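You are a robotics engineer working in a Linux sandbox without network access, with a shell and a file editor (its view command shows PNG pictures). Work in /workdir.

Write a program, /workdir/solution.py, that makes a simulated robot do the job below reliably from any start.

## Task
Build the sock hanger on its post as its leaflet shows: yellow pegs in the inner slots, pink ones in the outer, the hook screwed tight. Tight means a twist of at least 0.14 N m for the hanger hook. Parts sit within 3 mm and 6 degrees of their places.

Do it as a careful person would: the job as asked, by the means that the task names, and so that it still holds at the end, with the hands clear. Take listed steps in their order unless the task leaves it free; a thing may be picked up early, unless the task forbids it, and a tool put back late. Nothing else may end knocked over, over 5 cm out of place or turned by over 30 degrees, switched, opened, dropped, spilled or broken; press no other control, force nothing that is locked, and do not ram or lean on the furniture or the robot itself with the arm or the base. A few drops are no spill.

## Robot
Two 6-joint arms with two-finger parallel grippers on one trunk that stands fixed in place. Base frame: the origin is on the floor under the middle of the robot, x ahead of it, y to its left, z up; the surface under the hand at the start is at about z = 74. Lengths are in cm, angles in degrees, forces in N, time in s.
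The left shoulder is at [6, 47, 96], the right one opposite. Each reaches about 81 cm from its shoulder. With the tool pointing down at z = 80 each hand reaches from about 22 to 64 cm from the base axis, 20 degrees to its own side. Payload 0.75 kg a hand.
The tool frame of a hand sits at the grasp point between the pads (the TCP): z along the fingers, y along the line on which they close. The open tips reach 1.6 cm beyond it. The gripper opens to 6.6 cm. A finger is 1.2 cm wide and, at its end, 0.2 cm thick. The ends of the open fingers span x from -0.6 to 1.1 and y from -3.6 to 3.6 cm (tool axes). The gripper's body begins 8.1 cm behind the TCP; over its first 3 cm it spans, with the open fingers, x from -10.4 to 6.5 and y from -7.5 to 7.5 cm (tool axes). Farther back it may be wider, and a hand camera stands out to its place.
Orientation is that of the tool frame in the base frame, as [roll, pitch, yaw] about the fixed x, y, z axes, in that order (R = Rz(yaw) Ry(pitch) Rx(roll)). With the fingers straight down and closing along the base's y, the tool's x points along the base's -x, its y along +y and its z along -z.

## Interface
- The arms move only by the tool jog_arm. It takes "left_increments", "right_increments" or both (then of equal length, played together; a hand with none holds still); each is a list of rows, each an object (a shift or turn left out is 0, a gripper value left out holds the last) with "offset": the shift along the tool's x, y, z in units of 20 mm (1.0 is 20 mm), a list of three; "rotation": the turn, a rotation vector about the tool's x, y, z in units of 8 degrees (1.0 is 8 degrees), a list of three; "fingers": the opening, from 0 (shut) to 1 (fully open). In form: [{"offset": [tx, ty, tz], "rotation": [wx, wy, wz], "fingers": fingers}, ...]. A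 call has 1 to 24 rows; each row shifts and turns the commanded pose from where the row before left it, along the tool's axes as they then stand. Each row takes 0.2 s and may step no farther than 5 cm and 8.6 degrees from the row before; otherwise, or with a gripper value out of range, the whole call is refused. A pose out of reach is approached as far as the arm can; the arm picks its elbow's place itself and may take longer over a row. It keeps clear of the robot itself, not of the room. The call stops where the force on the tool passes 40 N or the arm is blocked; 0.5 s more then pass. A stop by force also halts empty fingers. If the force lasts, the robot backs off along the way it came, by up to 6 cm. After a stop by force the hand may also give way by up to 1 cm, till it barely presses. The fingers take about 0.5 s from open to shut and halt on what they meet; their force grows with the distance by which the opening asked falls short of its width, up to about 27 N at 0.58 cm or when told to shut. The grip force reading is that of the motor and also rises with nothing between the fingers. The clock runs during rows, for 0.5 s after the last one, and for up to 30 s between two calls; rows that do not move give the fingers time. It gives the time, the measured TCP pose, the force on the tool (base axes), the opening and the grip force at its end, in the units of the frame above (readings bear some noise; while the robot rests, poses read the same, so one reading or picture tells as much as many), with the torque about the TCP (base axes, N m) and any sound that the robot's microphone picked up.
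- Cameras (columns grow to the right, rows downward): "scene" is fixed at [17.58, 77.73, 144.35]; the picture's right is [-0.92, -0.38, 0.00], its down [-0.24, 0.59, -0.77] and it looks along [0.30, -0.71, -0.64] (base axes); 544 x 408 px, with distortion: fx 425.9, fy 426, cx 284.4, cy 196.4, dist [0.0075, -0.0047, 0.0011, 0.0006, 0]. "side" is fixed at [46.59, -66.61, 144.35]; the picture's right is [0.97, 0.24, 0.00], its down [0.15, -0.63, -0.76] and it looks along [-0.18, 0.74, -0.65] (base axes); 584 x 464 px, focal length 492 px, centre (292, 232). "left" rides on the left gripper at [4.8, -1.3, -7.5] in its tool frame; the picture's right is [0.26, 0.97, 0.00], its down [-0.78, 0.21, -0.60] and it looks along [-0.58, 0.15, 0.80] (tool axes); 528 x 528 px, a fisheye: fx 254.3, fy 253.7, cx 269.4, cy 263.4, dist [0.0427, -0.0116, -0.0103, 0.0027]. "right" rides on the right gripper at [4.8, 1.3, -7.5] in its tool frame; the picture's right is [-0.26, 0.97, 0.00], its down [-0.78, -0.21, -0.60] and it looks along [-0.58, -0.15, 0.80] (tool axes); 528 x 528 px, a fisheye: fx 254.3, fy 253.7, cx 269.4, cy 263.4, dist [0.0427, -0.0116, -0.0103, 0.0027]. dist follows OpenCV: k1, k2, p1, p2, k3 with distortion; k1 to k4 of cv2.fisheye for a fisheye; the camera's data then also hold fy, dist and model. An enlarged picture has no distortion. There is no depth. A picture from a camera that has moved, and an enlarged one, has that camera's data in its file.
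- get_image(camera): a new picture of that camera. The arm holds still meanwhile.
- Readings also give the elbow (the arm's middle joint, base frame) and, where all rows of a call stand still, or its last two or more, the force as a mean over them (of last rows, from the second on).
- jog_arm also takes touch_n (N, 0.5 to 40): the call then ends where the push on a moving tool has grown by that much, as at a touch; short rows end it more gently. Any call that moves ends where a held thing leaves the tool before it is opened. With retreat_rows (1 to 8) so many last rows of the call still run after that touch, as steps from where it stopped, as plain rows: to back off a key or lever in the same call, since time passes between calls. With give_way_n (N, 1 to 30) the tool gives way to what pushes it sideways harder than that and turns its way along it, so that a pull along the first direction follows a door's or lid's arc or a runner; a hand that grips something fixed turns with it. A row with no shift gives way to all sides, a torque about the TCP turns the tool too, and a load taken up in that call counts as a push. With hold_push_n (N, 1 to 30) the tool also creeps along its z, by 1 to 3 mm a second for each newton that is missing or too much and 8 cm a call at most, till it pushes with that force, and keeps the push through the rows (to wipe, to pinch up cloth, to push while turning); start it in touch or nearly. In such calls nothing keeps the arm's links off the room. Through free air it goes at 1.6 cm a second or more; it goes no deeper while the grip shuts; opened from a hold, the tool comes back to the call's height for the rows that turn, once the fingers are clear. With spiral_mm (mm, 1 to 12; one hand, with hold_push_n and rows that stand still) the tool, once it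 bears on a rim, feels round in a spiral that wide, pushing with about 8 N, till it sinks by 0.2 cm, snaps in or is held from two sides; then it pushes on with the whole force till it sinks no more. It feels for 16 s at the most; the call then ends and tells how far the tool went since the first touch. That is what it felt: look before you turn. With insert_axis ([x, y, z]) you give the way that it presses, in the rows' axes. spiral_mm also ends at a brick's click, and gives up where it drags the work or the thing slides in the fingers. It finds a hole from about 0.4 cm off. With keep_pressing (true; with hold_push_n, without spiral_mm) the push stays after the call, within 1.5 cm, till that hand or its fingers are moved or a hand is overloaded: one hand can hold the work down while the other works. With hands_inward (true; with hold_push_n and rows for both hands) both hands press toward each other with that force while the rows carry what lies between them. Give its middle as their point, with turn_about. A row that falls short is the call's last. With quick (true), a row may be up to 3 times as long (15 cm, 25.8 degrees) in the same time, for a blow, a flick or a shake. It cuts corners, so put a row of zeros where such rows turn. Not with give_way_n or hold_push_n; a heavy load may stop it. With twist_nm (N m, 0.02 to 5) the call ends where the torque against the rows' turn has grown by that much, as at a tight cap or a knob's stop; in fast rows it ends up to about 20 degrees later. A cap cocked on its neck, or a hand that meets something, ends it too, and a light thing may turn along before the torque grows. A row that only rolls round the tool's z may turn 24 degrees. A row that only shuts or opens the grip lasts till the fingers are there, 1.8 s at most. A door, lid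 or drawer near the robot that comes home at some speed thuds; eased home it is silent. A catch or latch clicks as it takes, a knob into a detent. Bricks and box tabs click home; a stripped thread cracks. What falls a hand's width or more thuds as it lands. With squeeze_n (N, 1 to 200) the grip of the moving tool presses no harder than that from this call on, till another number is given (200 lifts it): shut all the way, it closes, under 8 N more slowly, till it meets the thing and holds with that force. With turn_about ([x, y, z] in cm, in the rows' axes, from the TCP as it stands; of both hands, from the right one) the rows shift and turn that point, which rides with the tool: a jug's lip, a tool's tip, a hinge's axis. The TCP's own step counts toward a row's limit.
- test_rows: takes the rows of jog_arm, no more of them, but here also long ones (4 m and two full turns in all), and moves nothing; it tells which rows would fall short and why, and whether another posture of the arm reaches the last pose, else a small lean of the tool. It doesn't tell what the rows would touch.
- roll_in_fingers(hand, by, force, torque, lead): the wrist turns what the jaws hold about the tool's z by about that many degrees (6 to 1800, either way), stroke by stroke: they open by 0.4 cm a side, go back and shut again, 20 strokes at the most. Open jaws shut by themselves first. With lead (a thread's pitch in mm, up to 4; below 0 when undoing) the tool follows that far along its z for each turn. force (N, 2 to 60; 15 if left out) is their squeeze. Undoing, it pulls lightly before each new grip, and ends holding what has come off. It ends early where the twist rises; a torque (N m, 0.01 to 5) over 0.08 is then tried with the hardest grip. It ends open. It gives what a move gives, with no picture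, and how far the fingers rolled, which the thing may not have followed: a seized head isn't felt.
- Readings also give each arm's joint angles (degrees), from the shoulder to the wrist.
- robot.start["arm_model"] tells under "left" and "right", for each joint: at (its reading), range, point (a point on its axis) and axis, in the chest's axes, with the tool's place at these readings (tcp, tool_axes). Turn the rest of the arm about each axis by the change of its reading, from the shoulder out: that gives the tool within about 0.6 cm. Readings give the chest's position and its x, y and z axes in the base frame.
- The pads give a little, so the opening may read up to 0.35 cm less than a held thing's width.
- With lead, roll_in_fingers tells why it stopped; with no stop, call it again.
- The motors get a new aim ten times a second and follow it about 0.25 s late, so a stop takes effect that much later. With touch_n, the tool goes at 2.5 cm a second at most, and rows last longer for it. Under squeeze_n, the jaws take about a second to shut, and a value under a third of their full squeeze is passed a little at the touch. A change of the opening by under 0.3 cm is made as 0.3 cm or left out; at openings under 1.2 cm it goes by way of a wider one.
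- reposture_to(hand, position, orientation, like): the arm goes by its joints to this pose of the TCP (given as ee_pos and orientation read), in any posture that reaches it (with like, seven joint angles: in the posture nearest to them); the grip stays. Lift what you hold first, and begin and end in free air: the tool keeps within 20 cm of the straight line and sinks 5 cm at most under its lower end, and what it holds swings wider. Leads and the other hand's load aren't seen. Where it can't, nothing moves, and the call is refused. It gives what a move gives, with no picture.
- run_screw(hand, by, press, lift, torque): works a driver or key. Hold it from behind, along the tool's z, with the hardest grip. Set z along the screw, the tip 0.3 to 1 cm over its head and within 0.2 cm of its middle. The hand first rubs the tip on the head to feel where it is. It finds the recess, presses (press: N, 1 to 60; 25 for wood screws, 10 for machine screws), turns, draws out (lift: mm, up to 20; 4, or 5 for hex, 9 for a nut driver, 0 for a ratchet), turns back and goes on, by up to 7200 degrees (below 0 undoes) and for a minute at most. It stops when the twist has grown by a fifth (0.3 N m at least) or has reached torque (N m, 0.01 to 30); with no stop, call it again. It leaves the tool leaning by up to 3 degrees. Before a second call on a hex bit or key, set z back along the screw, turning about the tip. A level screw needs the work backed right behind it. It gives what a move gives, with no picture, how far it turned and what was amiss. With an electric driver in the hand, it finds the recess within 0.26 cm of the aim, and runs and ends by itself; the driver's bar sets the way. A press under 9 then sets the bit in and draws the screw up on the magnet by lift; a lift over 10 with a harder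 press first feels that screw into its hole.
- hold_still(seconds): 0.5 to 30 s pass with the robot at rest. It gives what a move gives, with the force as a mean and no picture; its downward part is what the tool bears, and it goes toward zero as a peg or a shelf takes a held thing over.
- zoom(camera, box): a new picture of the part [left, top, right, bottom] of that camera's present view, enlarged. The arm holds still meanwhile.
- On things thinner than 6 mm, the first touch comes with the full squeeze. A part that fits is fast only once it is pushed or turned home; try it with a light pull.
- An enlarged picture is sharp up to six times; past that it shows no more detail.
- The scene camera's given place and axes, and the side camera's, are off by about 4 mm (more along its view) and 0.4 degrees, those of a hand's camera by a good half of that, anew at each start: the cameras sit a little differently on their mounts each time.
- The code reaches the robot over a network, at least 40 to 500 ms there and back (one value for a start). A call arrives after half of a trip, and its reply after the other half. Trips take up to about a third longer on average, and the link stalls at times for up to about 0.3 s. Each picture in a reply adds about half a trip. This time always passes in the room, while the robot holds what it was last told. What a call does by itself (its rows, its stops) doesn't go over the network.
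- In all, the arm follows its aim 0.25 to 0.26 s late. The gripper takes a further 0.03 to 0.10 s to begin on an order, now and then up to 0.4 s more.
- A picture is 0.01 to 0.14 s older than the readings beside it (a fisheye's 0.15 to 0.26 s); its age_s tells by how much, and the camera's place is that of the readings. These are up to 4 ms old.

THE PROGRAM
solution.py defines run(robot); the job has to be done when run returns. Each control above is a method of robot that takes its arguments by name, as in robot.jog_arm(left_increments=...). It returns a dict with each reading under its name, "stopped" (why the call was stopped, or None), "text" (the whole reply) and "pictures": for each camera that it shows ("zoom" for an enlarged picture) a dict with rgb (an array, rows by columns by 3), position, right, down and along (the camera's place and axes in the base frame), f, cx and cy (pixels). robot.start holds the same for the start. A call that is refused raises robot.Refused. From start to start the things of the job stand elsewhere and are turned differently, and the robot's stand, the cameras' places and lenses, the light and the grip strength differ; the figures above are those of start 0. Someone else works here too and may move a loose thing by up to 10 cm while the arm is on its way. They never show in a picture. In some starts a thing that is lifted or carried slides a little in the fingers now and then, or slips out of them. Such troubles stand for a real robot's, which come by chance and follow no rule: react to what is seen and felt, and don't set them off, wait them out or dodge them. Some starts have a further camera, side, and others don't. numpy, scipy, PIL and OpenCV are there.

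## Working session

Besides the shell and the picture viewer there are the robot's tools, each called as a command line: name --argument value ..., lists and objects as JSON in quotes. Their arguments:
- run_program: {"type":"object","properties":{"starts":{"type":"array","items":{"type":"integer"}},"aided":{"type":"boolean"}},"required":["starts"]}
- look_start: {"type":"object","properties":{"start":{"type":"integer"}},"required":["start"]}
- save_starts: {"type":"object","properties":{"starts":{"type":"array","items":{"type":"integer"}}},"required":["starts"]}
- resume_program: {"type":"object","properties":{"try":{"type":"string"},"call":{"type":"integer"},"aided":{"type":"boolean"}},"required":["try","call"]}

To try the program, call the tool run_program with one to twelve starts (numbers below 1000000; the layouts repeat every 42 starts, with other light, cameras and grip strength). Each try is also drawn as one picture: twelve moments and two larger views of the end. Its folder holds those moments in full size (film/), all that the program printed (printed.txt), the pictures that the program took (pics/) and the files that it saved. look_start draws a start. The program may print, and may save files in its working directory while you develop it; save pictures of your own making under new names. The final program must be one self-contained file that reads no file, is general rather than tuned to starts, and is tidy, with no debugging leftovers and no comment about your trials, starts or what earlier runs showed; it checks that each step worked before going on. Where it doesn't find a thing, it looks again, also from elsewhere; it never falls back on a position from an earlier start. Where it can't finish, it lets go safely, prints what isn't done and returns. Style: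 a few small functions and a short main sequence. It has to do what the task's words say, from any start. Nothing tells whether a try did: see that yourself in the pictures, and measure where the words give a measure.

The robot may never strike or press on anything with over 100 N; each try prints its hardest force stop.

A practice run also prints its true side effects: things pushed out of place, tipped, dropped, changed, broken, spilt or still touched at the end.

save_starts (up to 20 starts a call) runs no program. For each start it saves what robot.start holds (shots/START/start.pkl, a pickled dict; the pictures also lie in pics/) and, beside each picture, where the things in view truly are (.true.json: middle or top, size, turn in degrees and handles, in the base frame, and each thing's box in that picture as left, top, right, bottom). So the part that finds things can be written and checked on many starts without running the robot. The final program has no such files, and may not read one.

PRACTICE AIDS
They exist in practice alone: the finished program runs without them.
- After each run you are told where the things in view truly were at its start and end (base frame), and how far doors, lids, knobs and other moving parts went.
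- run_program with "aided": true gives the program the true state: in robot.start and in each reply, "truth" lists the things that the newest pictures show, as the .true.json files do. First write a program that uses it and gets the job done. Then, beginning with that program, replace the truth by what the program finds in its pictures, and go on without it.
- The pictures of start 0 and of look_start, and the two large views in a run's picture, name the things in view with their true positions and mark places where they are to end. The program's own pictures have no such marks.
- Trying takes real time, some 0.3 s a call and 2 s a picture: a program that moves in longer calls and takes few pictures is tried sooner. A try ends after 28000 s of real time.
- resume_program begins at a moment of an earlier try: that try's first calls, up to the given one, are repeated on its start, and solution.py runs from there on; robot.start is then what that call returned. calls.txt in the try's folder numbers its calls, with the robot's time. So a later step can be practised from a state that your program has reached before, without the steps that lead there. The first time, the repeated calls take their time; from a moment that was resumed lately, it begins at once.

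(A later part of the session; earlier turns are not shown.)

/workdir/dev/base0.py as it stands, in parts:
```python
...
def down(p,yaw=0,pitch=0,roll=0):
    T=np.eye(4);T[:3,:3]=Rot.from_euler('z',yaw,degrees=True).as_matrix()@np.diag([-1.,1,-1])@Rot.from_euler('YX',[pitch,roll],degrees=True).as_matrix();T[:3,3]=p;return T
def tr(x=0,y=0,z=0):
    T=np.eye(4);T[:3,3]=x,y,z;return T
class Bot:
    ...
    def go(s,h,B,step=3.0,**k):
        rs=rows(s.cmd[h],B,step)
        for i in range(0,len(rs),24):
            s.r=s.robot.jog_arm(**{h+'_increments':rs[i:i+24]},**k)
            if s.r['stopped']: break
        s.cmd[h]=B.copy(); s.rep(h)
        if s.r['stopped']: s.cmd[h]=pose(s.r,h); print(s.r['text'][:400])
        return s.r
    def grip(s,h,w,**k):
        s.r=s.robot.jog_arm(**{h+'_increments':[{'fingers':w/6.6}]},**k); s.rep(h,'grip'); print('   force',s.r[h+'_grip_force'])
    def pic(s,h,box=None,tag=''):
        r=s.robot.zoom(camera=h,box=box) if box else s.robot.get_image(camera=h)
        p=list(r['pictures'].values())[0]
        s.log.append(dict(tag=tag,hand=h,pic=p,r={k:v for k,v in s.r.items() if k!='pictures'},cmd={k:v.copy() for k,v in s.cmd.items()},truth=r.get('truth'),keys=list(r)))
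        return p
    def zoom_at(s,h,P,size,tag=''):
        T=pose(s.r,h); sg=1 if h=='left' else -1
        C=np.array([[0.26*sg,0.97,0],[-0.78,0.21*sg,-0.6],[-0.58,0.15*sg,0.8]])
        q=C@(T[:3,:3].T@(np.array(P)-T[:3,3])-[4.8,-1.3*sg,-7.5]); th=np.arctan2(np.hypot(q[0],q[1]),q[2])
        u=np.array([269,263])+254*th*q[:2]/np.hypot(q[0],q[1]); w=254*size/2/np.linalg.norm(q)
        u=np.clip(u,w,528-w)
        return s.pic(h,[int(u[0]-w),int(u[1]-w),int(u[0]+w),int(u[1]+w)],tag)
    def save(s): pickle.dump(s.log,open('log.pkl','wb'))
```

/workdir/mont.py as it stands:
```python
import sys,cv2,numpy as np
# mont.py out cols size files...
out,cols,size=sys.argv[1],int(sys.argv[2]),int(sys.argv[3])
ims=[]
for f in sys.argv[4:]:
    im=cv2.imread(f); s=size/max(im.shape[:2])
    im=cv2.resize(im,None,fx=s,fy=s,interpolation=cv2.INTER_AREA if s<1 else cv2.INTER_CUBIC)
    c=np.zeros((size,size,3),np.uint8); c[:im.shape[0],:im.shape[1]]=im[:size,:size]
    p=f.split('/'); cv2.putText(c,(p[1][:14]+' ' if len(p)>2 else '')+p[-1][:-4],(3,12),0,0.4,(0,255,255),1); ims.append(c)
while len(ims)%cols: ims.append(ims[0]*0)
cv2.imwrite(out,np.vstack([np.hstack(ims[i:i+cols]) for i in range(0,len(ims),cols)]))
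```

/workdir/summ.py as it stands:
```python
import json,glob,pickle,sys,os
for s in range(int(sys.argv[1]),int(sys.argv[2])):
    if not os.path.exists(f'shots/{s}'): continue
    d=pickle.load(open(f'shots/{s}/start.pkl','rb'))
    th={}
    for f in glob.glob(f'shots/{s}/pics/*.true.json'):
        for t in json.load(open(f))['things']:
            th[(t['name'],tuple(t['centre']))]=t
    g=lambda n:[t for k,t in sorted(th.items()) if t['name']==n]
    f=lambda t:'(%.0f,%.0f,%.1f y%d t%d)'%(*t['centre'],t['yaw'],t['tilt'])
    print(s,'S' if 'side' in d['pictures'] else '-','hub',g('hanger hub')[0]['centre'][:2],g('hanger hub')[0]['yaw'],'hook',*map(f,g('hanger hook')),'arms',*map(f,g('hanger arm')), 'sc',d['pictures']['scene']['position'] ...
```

```bash
cd /workdir; d=$(ls -d runs/* | tail -1); echo $d; cut -c1-220 $d/printed.txt; python3 mont.py a.png 5 380 $(ls $d/pics/*.png | grep -v 000_ | head -15);python3 mont.py b.png 5 380 $(ls $d/pics/*.png | grep -v 000_ | tail -n +16)
```

```text
runs/007_start0
r  1.4 cmd [ 30. -19. 100.] err [-0.03 -0.11 -0.26] [-0.6  0.6  0. ] [3.3, 3.0, 0.9] 6.61 [49.3, 3.3, 0.0, 98.0, 0.1, 79.6, 49.2] 
r  3.1 cmd [ 23. -19.  92.] err [ 0.08 -0.18  0.  ] [ 0.   0.  -0.5] [0.3, 2.5, 0.2] 6.61 [72.8, -3.8, 0.0, 126.5, -30.1, 53.7, 90.6] 
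r  4.9 cmd [ 24. -26.  90.] err [0.02 0.17 0.22] [-0.42 -0.28 -0.24] [1.1, 2.8, -1.0] 6.61 [53.4, -23.5, 0.0, 153.5, -19.3, 16.4, 25.4] 
r  6.9 cmd [ 30. -29.  88.] err [-0.04  0.02  0.32] [ 0.3  -0.05 -0.4 ] [-1.7, 0.5, 0.0] 6.61 [10.7, -4.2, 0.0, 147.3, 71.9, 44.2, -126.7] 
r  8.8 cmd [ 30. -29.  98.] err [-0.1   0.13 -0.01] [ 0.9  -0.06 -0.2 ] [-2.7, -2.2, -1.3] 6.61 [36.7, -9.3, 0.0, 116.0, 0.7, 72.7, -43.3] 
r  10.5 cmd [ 39.7 -20.   90. ] err [-0.29 -0.4   0.03] [ 0.1  0.2 -0.5] [-2.3, -2.3, -0.5] 6.61 [38.4, 19.0, 0.0, 95.4, 0.2, 65.7, -51.2] 
r grip 11.7 cmd [ 39.7 -20.   90. ] err [-0.08 -0.23  0.05] [ 0.3 -0.  -0.1] [-2.1, -2.6, 0.1] 3.51 [38.4, 19.3, 0.0, 94.9, 0.3, 65.6, -51.7] 
   force 0.1
r  12.7 cmd [ 39.7 -20.   85.5] err [ 0.15 -0.02  0.63] [ 0.5 -0.1 -0. ] [-0.6, -0.1, 1.5] 3.51 [38.4, 23.1, 0.0, 97.2, 0.3, 59.3, -51.7] 
r  15.1 cmd [ 39.7 -20.   81. ] err [0.17 0.27 0.53] [ 0.5 -0.2 -0.1] [-0.1, 0.1, 1.7] 3.51 [38.7, 28.2, 0.0, 99.0, 0.3, 52.4, -51.4] 
r  16.0 cmd [ 39.7 -20.   81.3] err [0.16 0.26 0.21] [ 0.4 -0.2 -0.1] [0.4, 0.3, -0.3] 3.51 [38.7, 28.2, 0.0, 99.0, 0.3, 52.4, -51.4] 
r grip 16.9 cmd [ 39.7 -20.   81.3] err [0.02 0.23 0.17] [ 0.3 -0.  -1.2] [0.7, 1.6, -0.1] 2.44 [38.8, 28.2, 0.0, 99.0, 0.3, 52.6, -50.3] 
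   force 27.4
r  19.4 cmd [ 39.7 -20.   90.3] err [-0.71 -0.23 -2.51] [-1.76  2.83 -1.84] [2.0, 3.4, -15.9] 2.44 [38.9, 22.4, 0.0, 94.8, 0.4, 66.1, -49.5] 
l  22.7 cmd [ 36.  20. 100.] err [ 0.05 -0.12 -0.4 ] [0.3 1.  0.4] [3.8, -3.1, 0.7] 6.61 [41.9, 10.3, 0.0, 89.1, 0.4, 81.6, -47.8] 
r  24.6 cmd [ 40.  -8. 104.] err [ 0.42 -0.46 -0.83] [-1.6   1.2  -0.02] [-5.7, -8.5, -13.8] 2.41 [48.3, 38.3, 0.0, 37.6, -0.2, 106.1, -41.8] 
l  26.7 cmd [40.  4. 99.] err [-2.42  8.53  0.73] [37.    0.25 -0.32] [-1.5, 1.7, -1.6] 6.61 [36.6, 9.2, 0.0, 96.6, 31.5, 57.7, -66.8] stopped in row 5 (right hand): the held thing left the tool; the commanded pose is no
t: 26.7
left_ee_pos: [37.58, 12.53, 99.73]
left_orientation: [-179.6, 33.0, 90.0]
left_ft_force: [-1.5, 1.7, -1.6]
left_moment: [-0.06, -0.03, 0.06]
left_grip_width: 6.61
left_grip_force: 0.0
left_joint angles: [36.6, 9.2, 0.0, 96.6, 31.5, 57.7, -66.8]
left_elbow: [14.62, 40.61, 124.69]
right_ee_pos: [40.07, -7.94, 103.79]
right_orientation: [179.3, -1.1, -89.9]
right_ft_force: [-5.7, -5.1, -2.4]

r  28.5 cmd [ 40.  -8. 104.] err [ 0.11  0.09 -0.53] [-1.21  0.77  0.5 ] [-3.3, -3.3, -2.9] 0.0 [49.0, 38.7, 0.0, 36.4, -0.2, 106.4, 3.3] 
r  30.5 cmd [ 40.  -8. 104.] err [ 0.1   0.07 -0.74] [-1.5   0.89  0.41] [3.5, 4.4, 2.9] 0.0 [49.0, 38.7, 0.0, 36.7, -0.3, 106.3, 48.5] 
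r  32.0 cmd [ 40.  -8. 104.] err [ 0.11  0.13 -0.85] [-1.34  0.88  0.5 ] [-1.4, -1.0, -1.4] 0.0 [49.0, 38.7, 0.0, 37.0, -0.2, 105.9, 78.4] 
r  34.3 cmd [ 40. -30. 104.] err [ 0.27  0.18 -0.58] [-0.8   1.4  -0.29] [3.9, 2.1, 0.5] 0.0 [26.7, 5.8, 0.0, 87.7, -0.1, 88.1, 26.9] 
l  35.7 cmd [40. 18. 92.] err [ 0.24 -0.27  0.66] [-0.01 -0.77 -0.18] [0.5, -1.0, 1.0] 6.61 [22.3, 13.9, 0.0, 113.3, 64.8, 51.3, -110.9] 
l  37.2 cmd [40. 13. 92.] err [-0.06  0.01  0.21] [-0.7   0.09  0.27] [-3.1, 2.0, -0.7] 6.61 [38.4, 19.4, 0.0, 93.0, 19.4, 56.0, -60.6] 
l  38.4 cmd [40.  6. 91.] err [-0.17  0.1   0.23] [-0.4  0.1 -0.2] [-2.9, 4.0, 0.1] 6.61 [50.3, 38.6, 0.0, 60.0, 0.3, 81.1, -40.0] 
l  40.3 cmd [ 40.  20. 100.] err [ 0.26 -0.31 -0.74] [0.2 0.3 0.1] [4.6, -2.3, 0.0] 6.61 [38.5, 16.4, 0.0, 81.0, 0.0, 83.0, -51.4] 
l  42.5 cmd [29.2 35.4 88. ] err [ 0.12 -0.55 -0.24] [-0.2  0.3 -0.2] [2.1, -1.7, -1.3] 6.61 [27.3, -5.8, 0.0, 134.4, 0.3, 51.6, -63.1] 
l grip 43.5 cmd [29.2 35.4 88. ] err [ 0.05 -0.45 -0.27] [-0.4  0.2 -0.1] [3.8, -1.2, 0.1] 4.49 [27.1, -6.0, 0.0, 134.7, 0.5, 51.4, -63.3] 
   force 0.1
l  44.7 cmd [29.2 37.  81. ] err [ 0.25 -0.51  0.47] [-0.7 -0.7  0. ] [-0.1, -0.2, 1.4] 4.49 [23.9, 3.2, 0.0, 140.5, 0.5, 35.3, -66.6] 
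l  46.5 cmd [29.2 37.  78.4] err [ 0.31 -0.53  0.47] [-0.7 -0.7  0. ] [1.0, 0.0, 2.1] 4.49 [23.9, 8.6, 0.0, 141.2, 0.7, 29.3, -66.7] 
l grip 47.7 cmd [29.2 37.  78.4] err [ 0.46 -0.55  0.43] [-0.9  -0.8  -0.09] [1.9, -0.3, 6.2] 0.7 [23.6, 8.8, 0.0, 141.1, 1.0, 29.1, -67.4] 
   force 27.6
l  49.8 cmd [29.2 37.  98.4] err [-0.23 -0.32 -0.34] [-0.3  0.6 -0.2] [-0.2, -0.4, -2.4] 0.7 [23.7, -17.8, 0.0, 123.9, 0.5, 74.3, -66.7] 
r  53.6 cmd [ 40. -14. 100.] err [-0.11 -0.21 -0.12] [-1.37  0.87 -0.18] [-3.6, -1.1, 1.2] 0.0 [21.3, 15.2, 0.0, 115.5, 95.1, 66.5, -128.7] 
l  56.8 cmd [ 40.   3. 104.] err [-0.49  1.68 -0.25] [-0.5 -0.3 -0.2] [-1.8, 2.9, -1.4] 0.7 [51.6, 48.7, 0.0, 16.9, 0.0, 113.9, -38.6] 
l  58.7 cmd [ 40.   3. 104.] err [-0.53  1.73 -1.84] [ 1.06  0.78 -0.  ] [5.2, -6.3, 0.4] 0.7 [51.6, 47.9, 0.0, 21.8, -0.1, 111.7, 6.6] 
l  60.6 cmd [ 40.   3. 104.] err [-0.64  1.91 -0.39] [ 0.1 -0.1 -0.2] [-2.2, 3.1, -0.7] 0.7 [51.6, 47.0, 0.0, 20.5, -0.1, 112.6, 51.4] 
l  62.3 cmd [ 40.   3. 104.] err [-0.45  1.76 -1.28] [ 1.   0.3 -0.4] [3.7, -4.4, 0.7] 0.7 [41.4, 18.6, 0.0, 79.6, 33.9, 58.9, 29.1] 
l  63.8 cmd [ 40.   3. 104.] err [-0.54  1.82 -1.04] [0.9 0.2 0.1] [2.3, -2.4, -0.9] 0.7 [35.1, 15.9, 0.0, 100.1, 83.6, 50.3, -16.8] 
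l  66.7 cmd [ 40.   3. 104.] err [-0.54  1.94 -0.16] [-0.28 -0.28  0.  ] [-3.6, 3.9, -1.8] 0.7 [51.5, 46.7, 0.0, 20.6, 0.0, 112.3, 96.5] 
l  68.6 cmd [ 40.   3. 104.] err [-0.46  1.85 -1.6 ] [1.   0.7  0.01] [5.8, -6.6, 1.3] 0.7 [51.5, 47.8, 0.0, 21.4, 0.0, 111.9, 141.5] 
```

View /workdir/a.png

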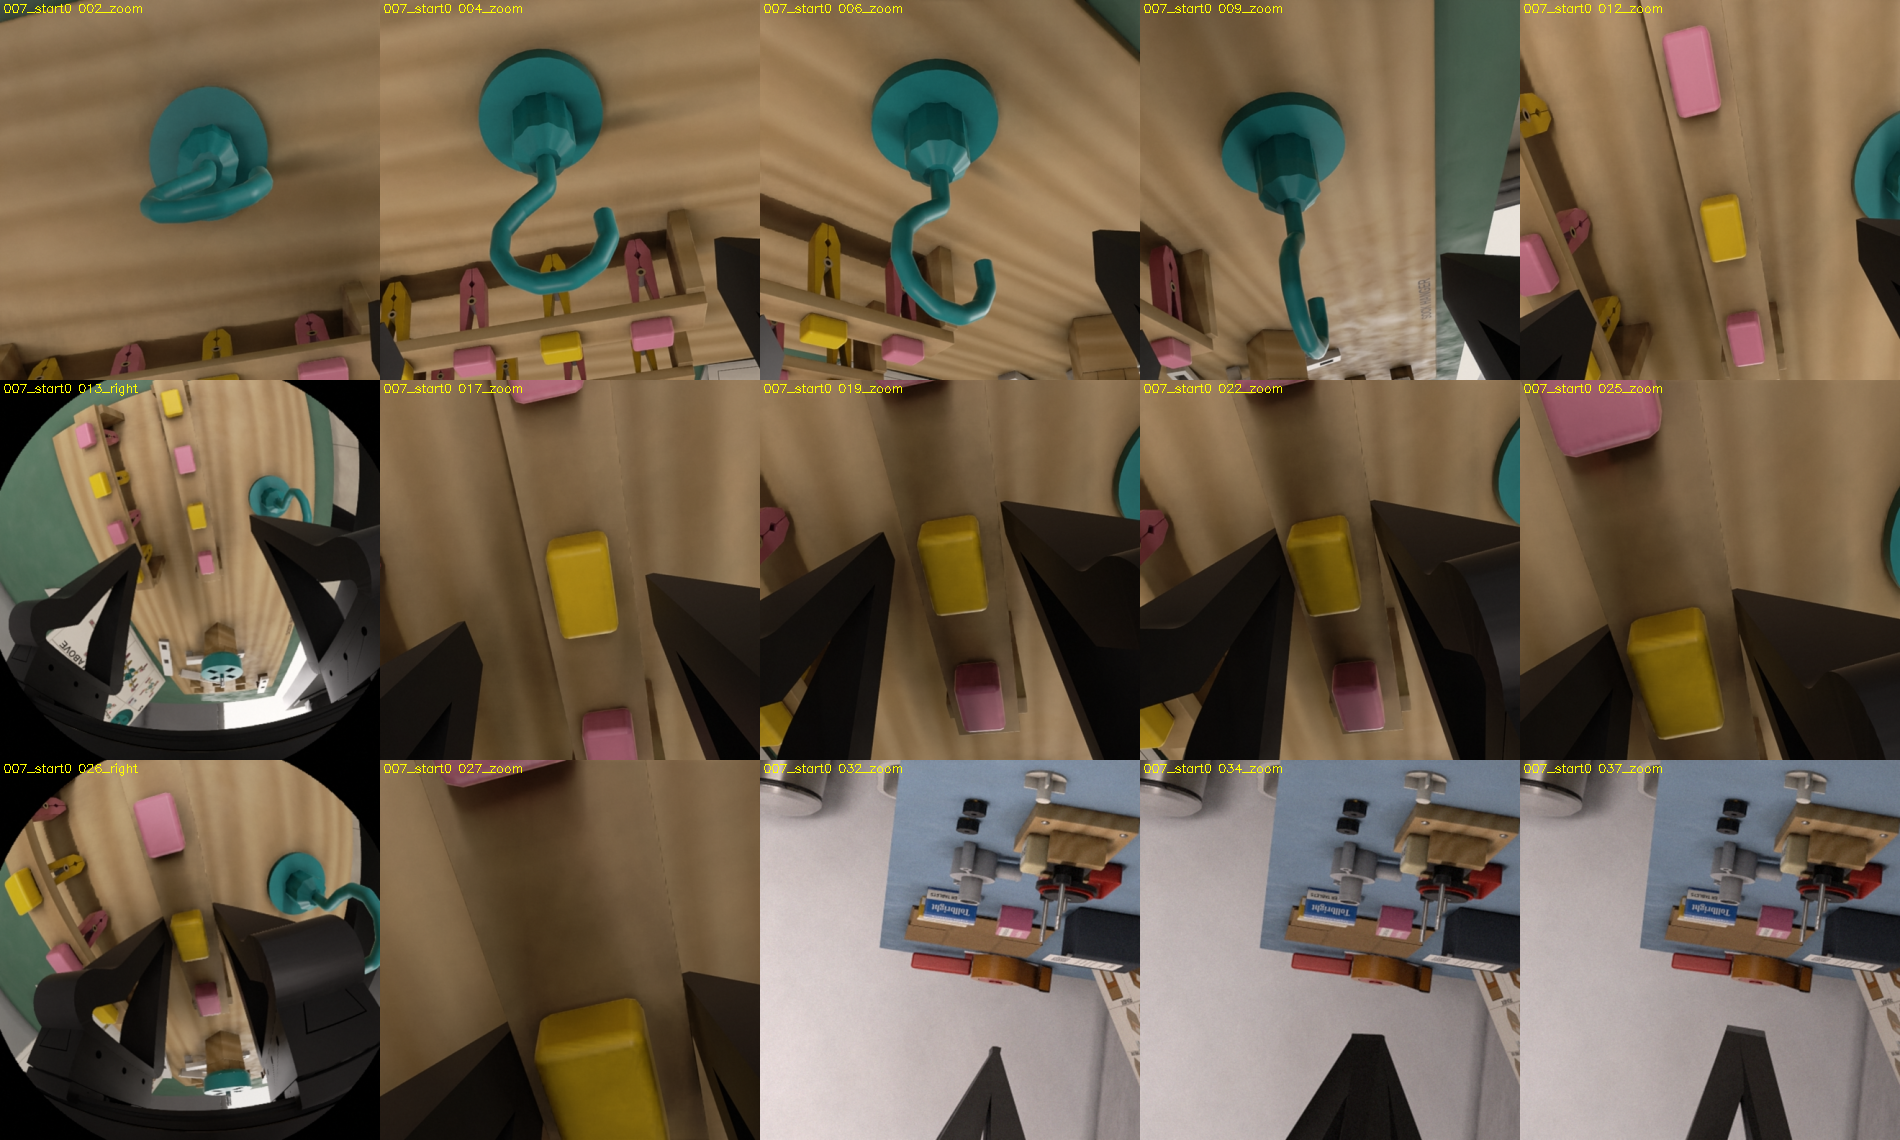

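View /workdir/b.png

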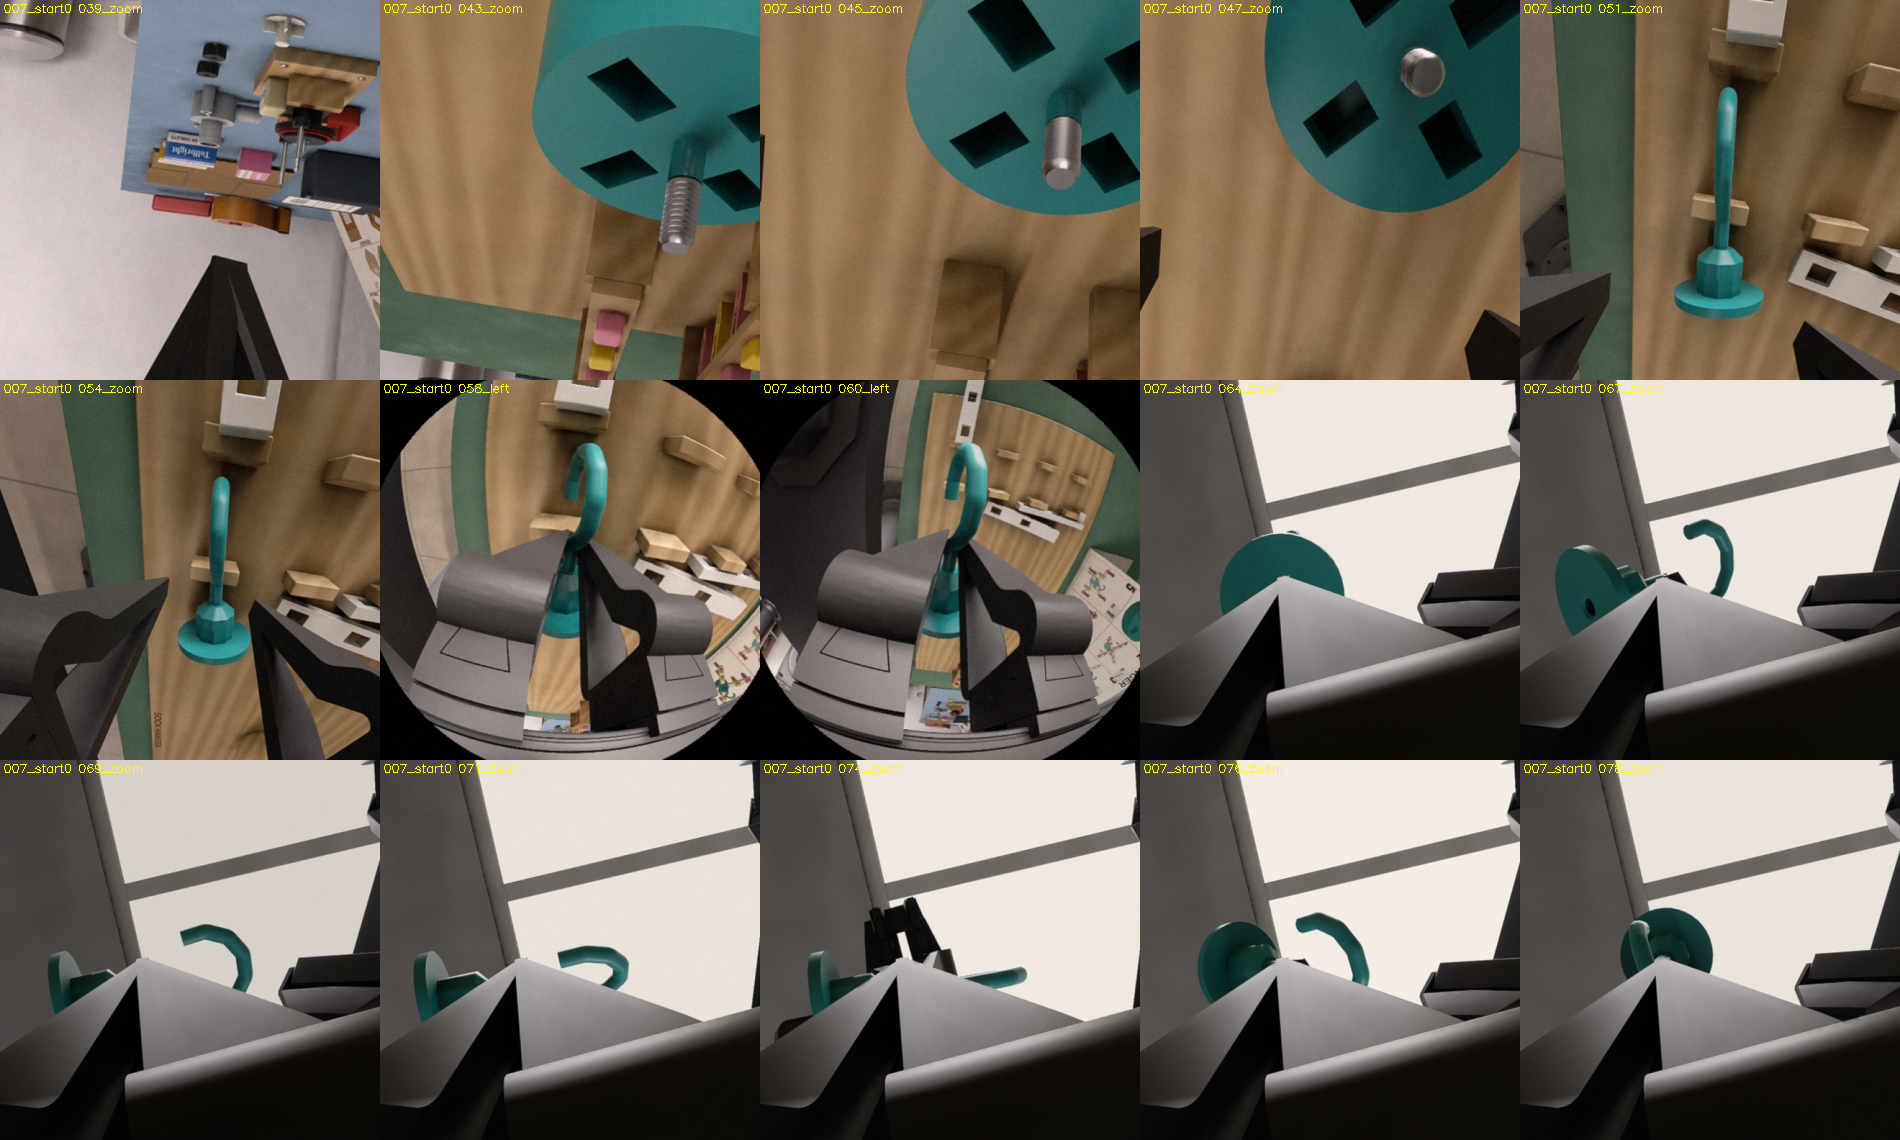

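```bash
cd /workdir
python3 - <<'E'
import cv2,numpy as np
P='runs/007_start0/pics/'
a=cv2.imread(P+'004_zoom.png');b=cv2.imread(P+'051_zoom.png');c=cv2.imread(P+'043_zoom.png')
ims=[]
for im in (a,b,c):
    im=cv2.resize(im,None,fx=1.25,fy=1.25,interpolation=cv2.INTER_CUBIC)
    for k in range(0,528,50):
        cv2.putText(im,str(k),(int(k*1.25),10),0,.35,(0,0,0));cv2.putText(im,str(k),(0,int(k*1.25)),0,.35,(0,0,0))
    ims.append(im)
cv2.imwrite('a.png',np.hstack(ims))
E
```

```text
(no output)
```

View /workdir/a.png

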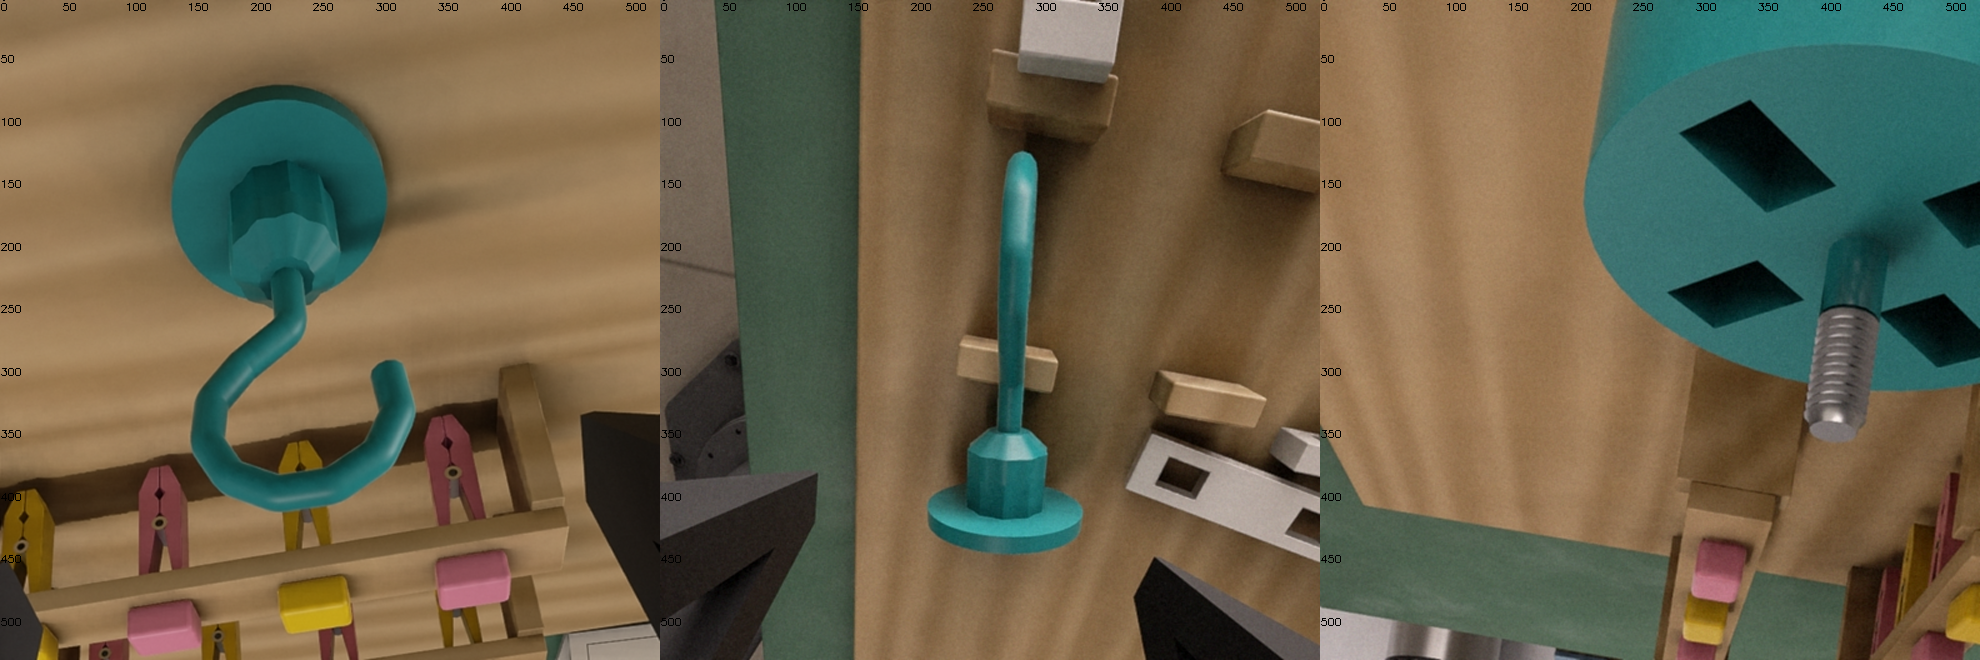

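```bash
cd /workdir; cat >> dev/base0.py <<'E'
def reach(h,T):
    s=np.array([6,47 if h=='left' else -47,96.]); return np.linalg.norm(T[:3,3]-20*T[:3,2]-s)
E
cat > dev/x3.py <<'E'
def run(robot):
    b=Bot(robot)
    try: body(b)
    finally: b.save()
def body(b):
    L,R='left','right'
    b.go(L,down([36,24,100],-90))
    b.go(R,down([39.7,-20,92],90)); b.zoom_at(R,[39.7,-20,82],12,'rack')
    b.grip(R,3.5)
    b.go(R,down([39.7,-20,85.5],90)); b.zoom_at(R,[39.7,-20,82],8,'rack')
    b.go(R,down([39.7,-20,82.7],90),step=0.5,touch_n=8); b.zoom_at(R,[39.7,-20,82],8,'rack')
    b.grip(R,0); b.zoom_at(R,[39.7,-20,82],8,'pegheld')
    if b.r['right_grip_width']>1.7: b.grip(R,4); return
    b.go(R,b.cmd[R]@tr(z=-9),step=1); b.pic(R,[190,110,370,290],'pegheld'); b.pic(R,None,'pegheld')
    b.zoom_at(R,[39.7,-20,81],8,'rackslot')
    b.go(R,down([38,-8,104],90))
    b.go(L,down([38,4,94],-90,-60)); b.zoom_at(L,[38,-8,100],11,'pegside')
    for y in (45,0,-30):
        b.go(R,down([38,-8,104],y)); b.zoom_at(L,[38,-8,100],11,'pegside')
    b.go(R,down([40,-30,104],0))
    b.go(L,down([40,20,100],-90,0))
    b.go(L,down([29.2,35.4,88],-90,0)); b.zoom_at(L,[29.2,35.4,78],16,'arm')
    b.grip(L,4.5)
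    b.go(L,down([29.2,35.4,81],-90,0)); b.zoom_at(L,[29.2,35.4,78],16,'arm')
    b.go(L,down([29.2,35.4,78.2],-90,0),step=0.5,touch_n=8); b.grip(L,0); b.pic(L,None,'armheld')
    b.go(L,b.cmd[L]@tr(z=-20)); b.pic(L,None,'armheld')
    b.go(L,down([36,8,104],-90,0)); 
    b.grip(R,6.6) if 0 else None
    b.go(R,down([36,-12,96],90,-50))
    for y,ro in ((-90,0),(-45,0),(0,0),(0,-40),(0,-70),(45,0),(90,0)):
        b.go(L,down([36,8,106],y,0,ro)); b.zoom_at(R,[36,8,105],17,'armside')
E
cat > dev/x4.py <<'E'
def run(robot):
    b=Bot(robot)
    try: body(b)
    finally: b.save()
def body(b):
    hub=np.array([t for t in b.robot.start['truth'] if t['name']=='hanger hub'][0]['centre'])+[0,0,0.9]
    rng=np.random.default_rng(1)
    b.go('right',down([35,-35,105])); b.go('left',down([35,35,105]))
    for h,sg in(('left',-1),('right',1)):
        b.pic(h,[150,130,390,370],'fingers')
        n=0
        while n<32:
            yaw=sg*45+rng.uniform(-110,110); 
            T=down(hub,yaw,rng.uniform(-45,20),rng.uniform(-30,30))
            T=T@tr(rng.uniform(-1,4),rng.uniform(-2,2),-rng.uniform(7,12))
            if reach(h,T)>58.5 or T[2,3]<91 or T[2,2]>-0.65: continue
            b.go(h,T); b.zoom_at(h,hub,11,'hub'); n+=1
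        b.go(h,down([35,-35*sg,105],sg*45))
E
cat dev/base0.py dev/x3.py > solution.py
```

```text
(no output)
```

run_program --starts '[0]' --aided true

```text
start 0: the program ran to its end; ended at 54 s after 51 calls; force stops 0; side effects: hanger arm3 is still touched; hanger yellow3 is still touched; picture: runs/008_start0/film.png
truly, at the start (base frame, cm): hanger arm middle [53.8, 14.0, 75.5], turned -101.0 degrees; hanger arm middle [42.1, 14.5, 75.5], turned 168.0 degrees; hanger arm middle [47.4, 27.7, 75.8], turned 146.0 degrees; hanger arm middle [29.2, 35.4, 76.8], turned -90.0 degrees; yellow peg middle [47.7, -15.0, 79.0], turned -90.0 degrees; yellow peg middle [47.7, -25.0, 79.0], turned -90.0 degrees; yellow peg middle [39.7, -30.0, 79.0], turned -90.0 degrees; yellow peg middle [39.7, -20.0, 79.0], turned -90.0 degrees; pink peg middle [47.7, -20.0, 79.0], turned -90.0 degrees; pink peg middle [47.7, -30.0, 79.0], turned -90.0 degrees; pink peg middle [39.7, -15.0, 79.0], turned -90.0 degrees; pink peg middle [39.7, -25.0, 79.0], turned -90.0 degrees; hanger hook middle [30.7, -19.0, 80.0], turned -90.0 degrees; hanger hub middle [40.2, 6.0, 83.4], turned -45.0 degrees; sock hanger board middle [40.7, 6.0, 77.8], turned -90.0 degrees
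truly, at the end (base frame, cm): hanger arm middle [53.8, 13.9, 75.5], turned -101.0 degrees; hanger arm middle [42.1, 14.4, 75.5], turned 168.0 degrees; hanger arm middle [47.1, 27.3, 76.0], turned 146.0 degrees; hanger arm middle [35.8, 6.5, 104.0], turned 87.0 degrees; yellow peg middle [47.8, -15.0, 79.0], turned -90.0 degrees; yellow peg middle [47.7, -25.0, 79.0], turned -90.0 degrees; yellow peg middle [39.7, -30.0, 79.0], turned -90.0 degrees; yellow peg middle [35.3, -8.6, 92.5], turned -82.0 degrees; pink peg middle [47.7, -20.0, 79.0], turned -89.0 degrees; pink peg middle [47.7, -30.0, 79.0], turned -90.0 degrees; pink peg middle [39.8, -15.1, 79.0], turned -90.0 degrees; pink peg middle [39.7, -25.1, 79.0], turned -90.0 degrees; hanger hook middle [30.8, -19.1, 80.0], turned -90.0 degrees; hanger hub middle [40.2, 5.9, 83.4], turned -45.0 degrees; sock hanger board middle [40.7, 5.9, 77.8], turned -90.0 degrees; sock hanger leaflet middle [69.0, 11.8, 87.3], turned -93.0 degrees
 38.  -8. 104.] err [0.02 0.   0.09] [-0.17  0.1   0.2 ] [-3.9, -4.9, -2.8] 1.28 [50.6, 32.4, 0.0, 46.2, 0.0, 101.6, 80.4] 
r  25.6 cmd [ 40. -30. 104.] err [ 0.11  0.02 -0.46] [ 0.1  0.7 -0.4] [3.6, 1.6, 1.1] 1.28 [26.3, 4.7, 0.0, 88.9, 0.4, 87.0, 26.6] 
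l  27.8 cmd [ 40.  20. 100.] err [-0.11  0.05  0.04] [-0.8  0.3  0.2] [-2.6, 1.9, -1.7] 6.61 [38.1, 14.8, 0.0, 81.9, 0.7, 83.1, -51.8] 
l  30.1 cmd [29.2 35.4 88. ] err [ 0.1  -0.18 -0.03] [-0.4  0.4 -0.1] [2.9, -0.6, -0.2] 6.61 [26.5, -6.4, 0.0, 134.5, 0.6, 52.1, -64.1] 
l grip 31.1 cmd [29.2 35.4 88. ] err [ 0.1  -0.18 -0.04] [-0.6  0.5 -0.3] [2.0, -1.5, 1.0] 4.49 [26.3, -6.4, 0.0, 134.5, 0.9, 52.0, -64.6] 
   force 0.1
l  32.3 cmd [29.2 35.4 81. ] err [ 0.42 -0.42  0.41] [-1.  -0.2  0. ] [0.4, -0.2, 1.8] 4.49 [26.4, 4.6, 0.0, 138.7, 1.3, 36.1, -64.6] 
l  34.2 cmd [29.2 35.4 78.2] err [ 0.15 -0.42  0.37] [-1.1 -0.2 -0.1] [0.8, -1.0, 1.2] 4.49 [26.6, 9.9, 0.0, 140.1, 1.6, 29.4, -65.0] 
l grip 35.2 cmd [29.2 35.4 78.2] err [ 0.18 -0.4   0.31] [-0.7 -0.4  0.1] [0.8, 0.1, 2.3] 2.12 [26.9, 10.0, 0.0, 140.1, 0.8, 29.2, -63.8] 
   force 26.8
l  37.2 cmd [29.2 35.4 98.2] err [-0.29 -0.06 -0.45] [-0.5  0.9 -0. ] [0.3, -1.9, -2.2] 2.09 [26.4, -16.5, 0.0, 123.4, 0.8, 73.7, -63.9] 
l  39.9 cmd [ 36.   8. 104.] err [-0.09  0.03 -0.07] [-0.3  0.2 -0. ] [-3.0, 4.9, -2.9] 2.09 [52.3, 28.1, 0.0, 53.8, 0.3, 98.0, -37.7] 
r  43.2 cmd [ 36. -12.  96.] err [ 0.   -0.03  0.13] [-0.2  -0.26 -0.31] [-3.0, -1.6, 0.1] 1.28 [33.4, 8.4, 0.0, 113.4, 62.9, 45.4, -98.1] 
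l  43.9 cmd [ 36.   8. 106.] err [-0.08  0.06  0.09] [-0.4  0.1 -0. ] [-3.1, 6.2, -3.0] 2.09 [52.3, 29.1, 0.0, 47.9, 0.3, 102.8, -37.7] 
l  45.8 cmd [ 36.   8. 106.] err [ 0.03 -0.04  0.18] [-0.35  0.07 -0.4 ] [-2.6, 3.1, -1.3] 2.09 [52.3, 29.6, 0.0, 46.9, 0.3, 103.3, 7.0] 
l  47.7 cmd [ 36.   8. 106.] err [ 0.   -0.02  0.29] [-0.3  0.  -0.2] [-3.5, 4.6, -3.7] 2.09 [52.3, 29.6, 0.0, 46.7, 0.2, 103.5, 52.1] 
l  48.7 cmd [ 36.   8. 106.] err [ 0.66 -0.88  0.26] [-30.51  -2.01  -1.07] [-4.2, 6.8, -7.4] 2.09 [55.3, 45.3, 0.0, 18.8, -8.5, 122.2, 50.9] 
l  49.6 cmd [ 36.   8. 106.] err [ 0.88 -1.02 -0.18] [-60.3   -1.91  -1.72] [-3.3, 7.7, -8.3] 2.09 [55.3, 45.8, 0.0, 18.8, -8.8, 121.7, 50.8] 
l  52.5 cmd [ 36.   8. 106.] err [-0.06 -0.11 -0.83] [-56.59   0.8   -0.41] [4.9, -3.2, -0.5] 2.09 [36.6, 6.0, 0.0, 101.6, 60.9, 51.0, 49.4] 
l  54.4 cmd [ 36.   8. 106.] err [-0.06 -0.05 -0.73] [-56.9    0.58   0.01] [1.0, -1.5, -1.0] 2.09 [36.5, 5.7, 0.0, 102.0, 61.4, 50.7, 94.3]
```

```bash
cd /workdir; d=$(ls -d runs/* | tail -1); echo $d; cut -c1-150 $d/printed.txt | head -12; python3 mont.py a.png 6 320 $(ls $d/pics/*.png | grep -v 000_ ); cat dev/base0.py dev/x4.py > solution.py
```

```text
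runs/008_start0
l  3.0 cmd [ 36.  24. 100.] err [-0.03 -0.13 -0.29] [0.1 0.9 0.1] [4.6, -3.7, 1.0] 6.61 [37.4, 5.3, 0.0, 95.6, 0.5, 80.0, -52.7] 
r  6.0 cmd [ 39.7 -20.   92. ] err [-0.04  0.21  0.31] [ 0.1 -0.  -0.3] [-1.3, -1.0, 1.5] 6.61 [38.9, 18.3, 0.0, 91.7, 0.1, 69.9, -50.9] 
r grip 7.0 cmd [ 39.7 -20.   92. ] err [0.07 0.25 0.19] [ 0.3 -0.2 -0.2] [1.2, 0.4, 1.5] 3.51 [38.8, 18.4, 0.0, 91.9, 0.1, 69.4, -51.1] 
   force 0.2
r  8.2 cmd [ 39.7 -20.   85.5] err [0.06 0.14 0.41] [ 0.4 -0.3 -0.1] [0.4, 0.1, 1.8] 3.51 [38.7, 23.3, 0.0, 97.4, 0.2, 58.9, -51.3] 
r  10.1 cmd [ 39.7 -20.   82.7] err [0.23 0.31 0.41] [ 0.5 -0.3 -0.1] [0.7, 1.3, 1.8] 3.51 [38.7, 26.5, 0.0, 98.2, 0.2, 54.7, -51.3] 
r grip 11.2 cmd [ 39.7 -20.   82.7] err [0.08 0.42 0.36] [ 0.4 -0.2 -0. ] [-2.3, -0.9, 6.4] 1.3 [39.0, 26.5, 0.0, 98.3, 0.2, 54.7, -51.1] 
   force 27.2
r  13.6 cmd [ 39.7 -20.   91.7] err [-0.21 -0.05 -1.04] [-0.7   1.1  -0.21] [1.6, 0.3, -2.4] 1.28 [38.8, 19.8, 0.0, 93.0, 0.1, 68.6, -51.1] 
r  15.8 cmd [ 38.  -8. 104.] err [ 0.05  0.02 -0.06] [ 0.  -0.1  0.1] [-2.6, -4.9, -2.7] 1.28 [50.6, 32.2, 0.0, 46.9, -0.1, 100.9, -39.5] 
l  18.1 cmd [38.  4. 94.] err [-0.1   0.24  0.53] [-0.2  -0.45 -0.22] [-0.7, 0.4, 1.3] 6.61 [38.6, 21.0, 0.0, 104.4, 82.3, 43.1, -112.0] 
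r  19.9 cmd [ 38.  -8. 104.] err [ 0.1   0.03 -0.17] [-0.21 -0.07  0.1 ] [-0.9, -1.2, -1.8] 1.28 [50.6, 32.4, 0.0, 46.7, -0.1, 101.0, 5.4] 
```

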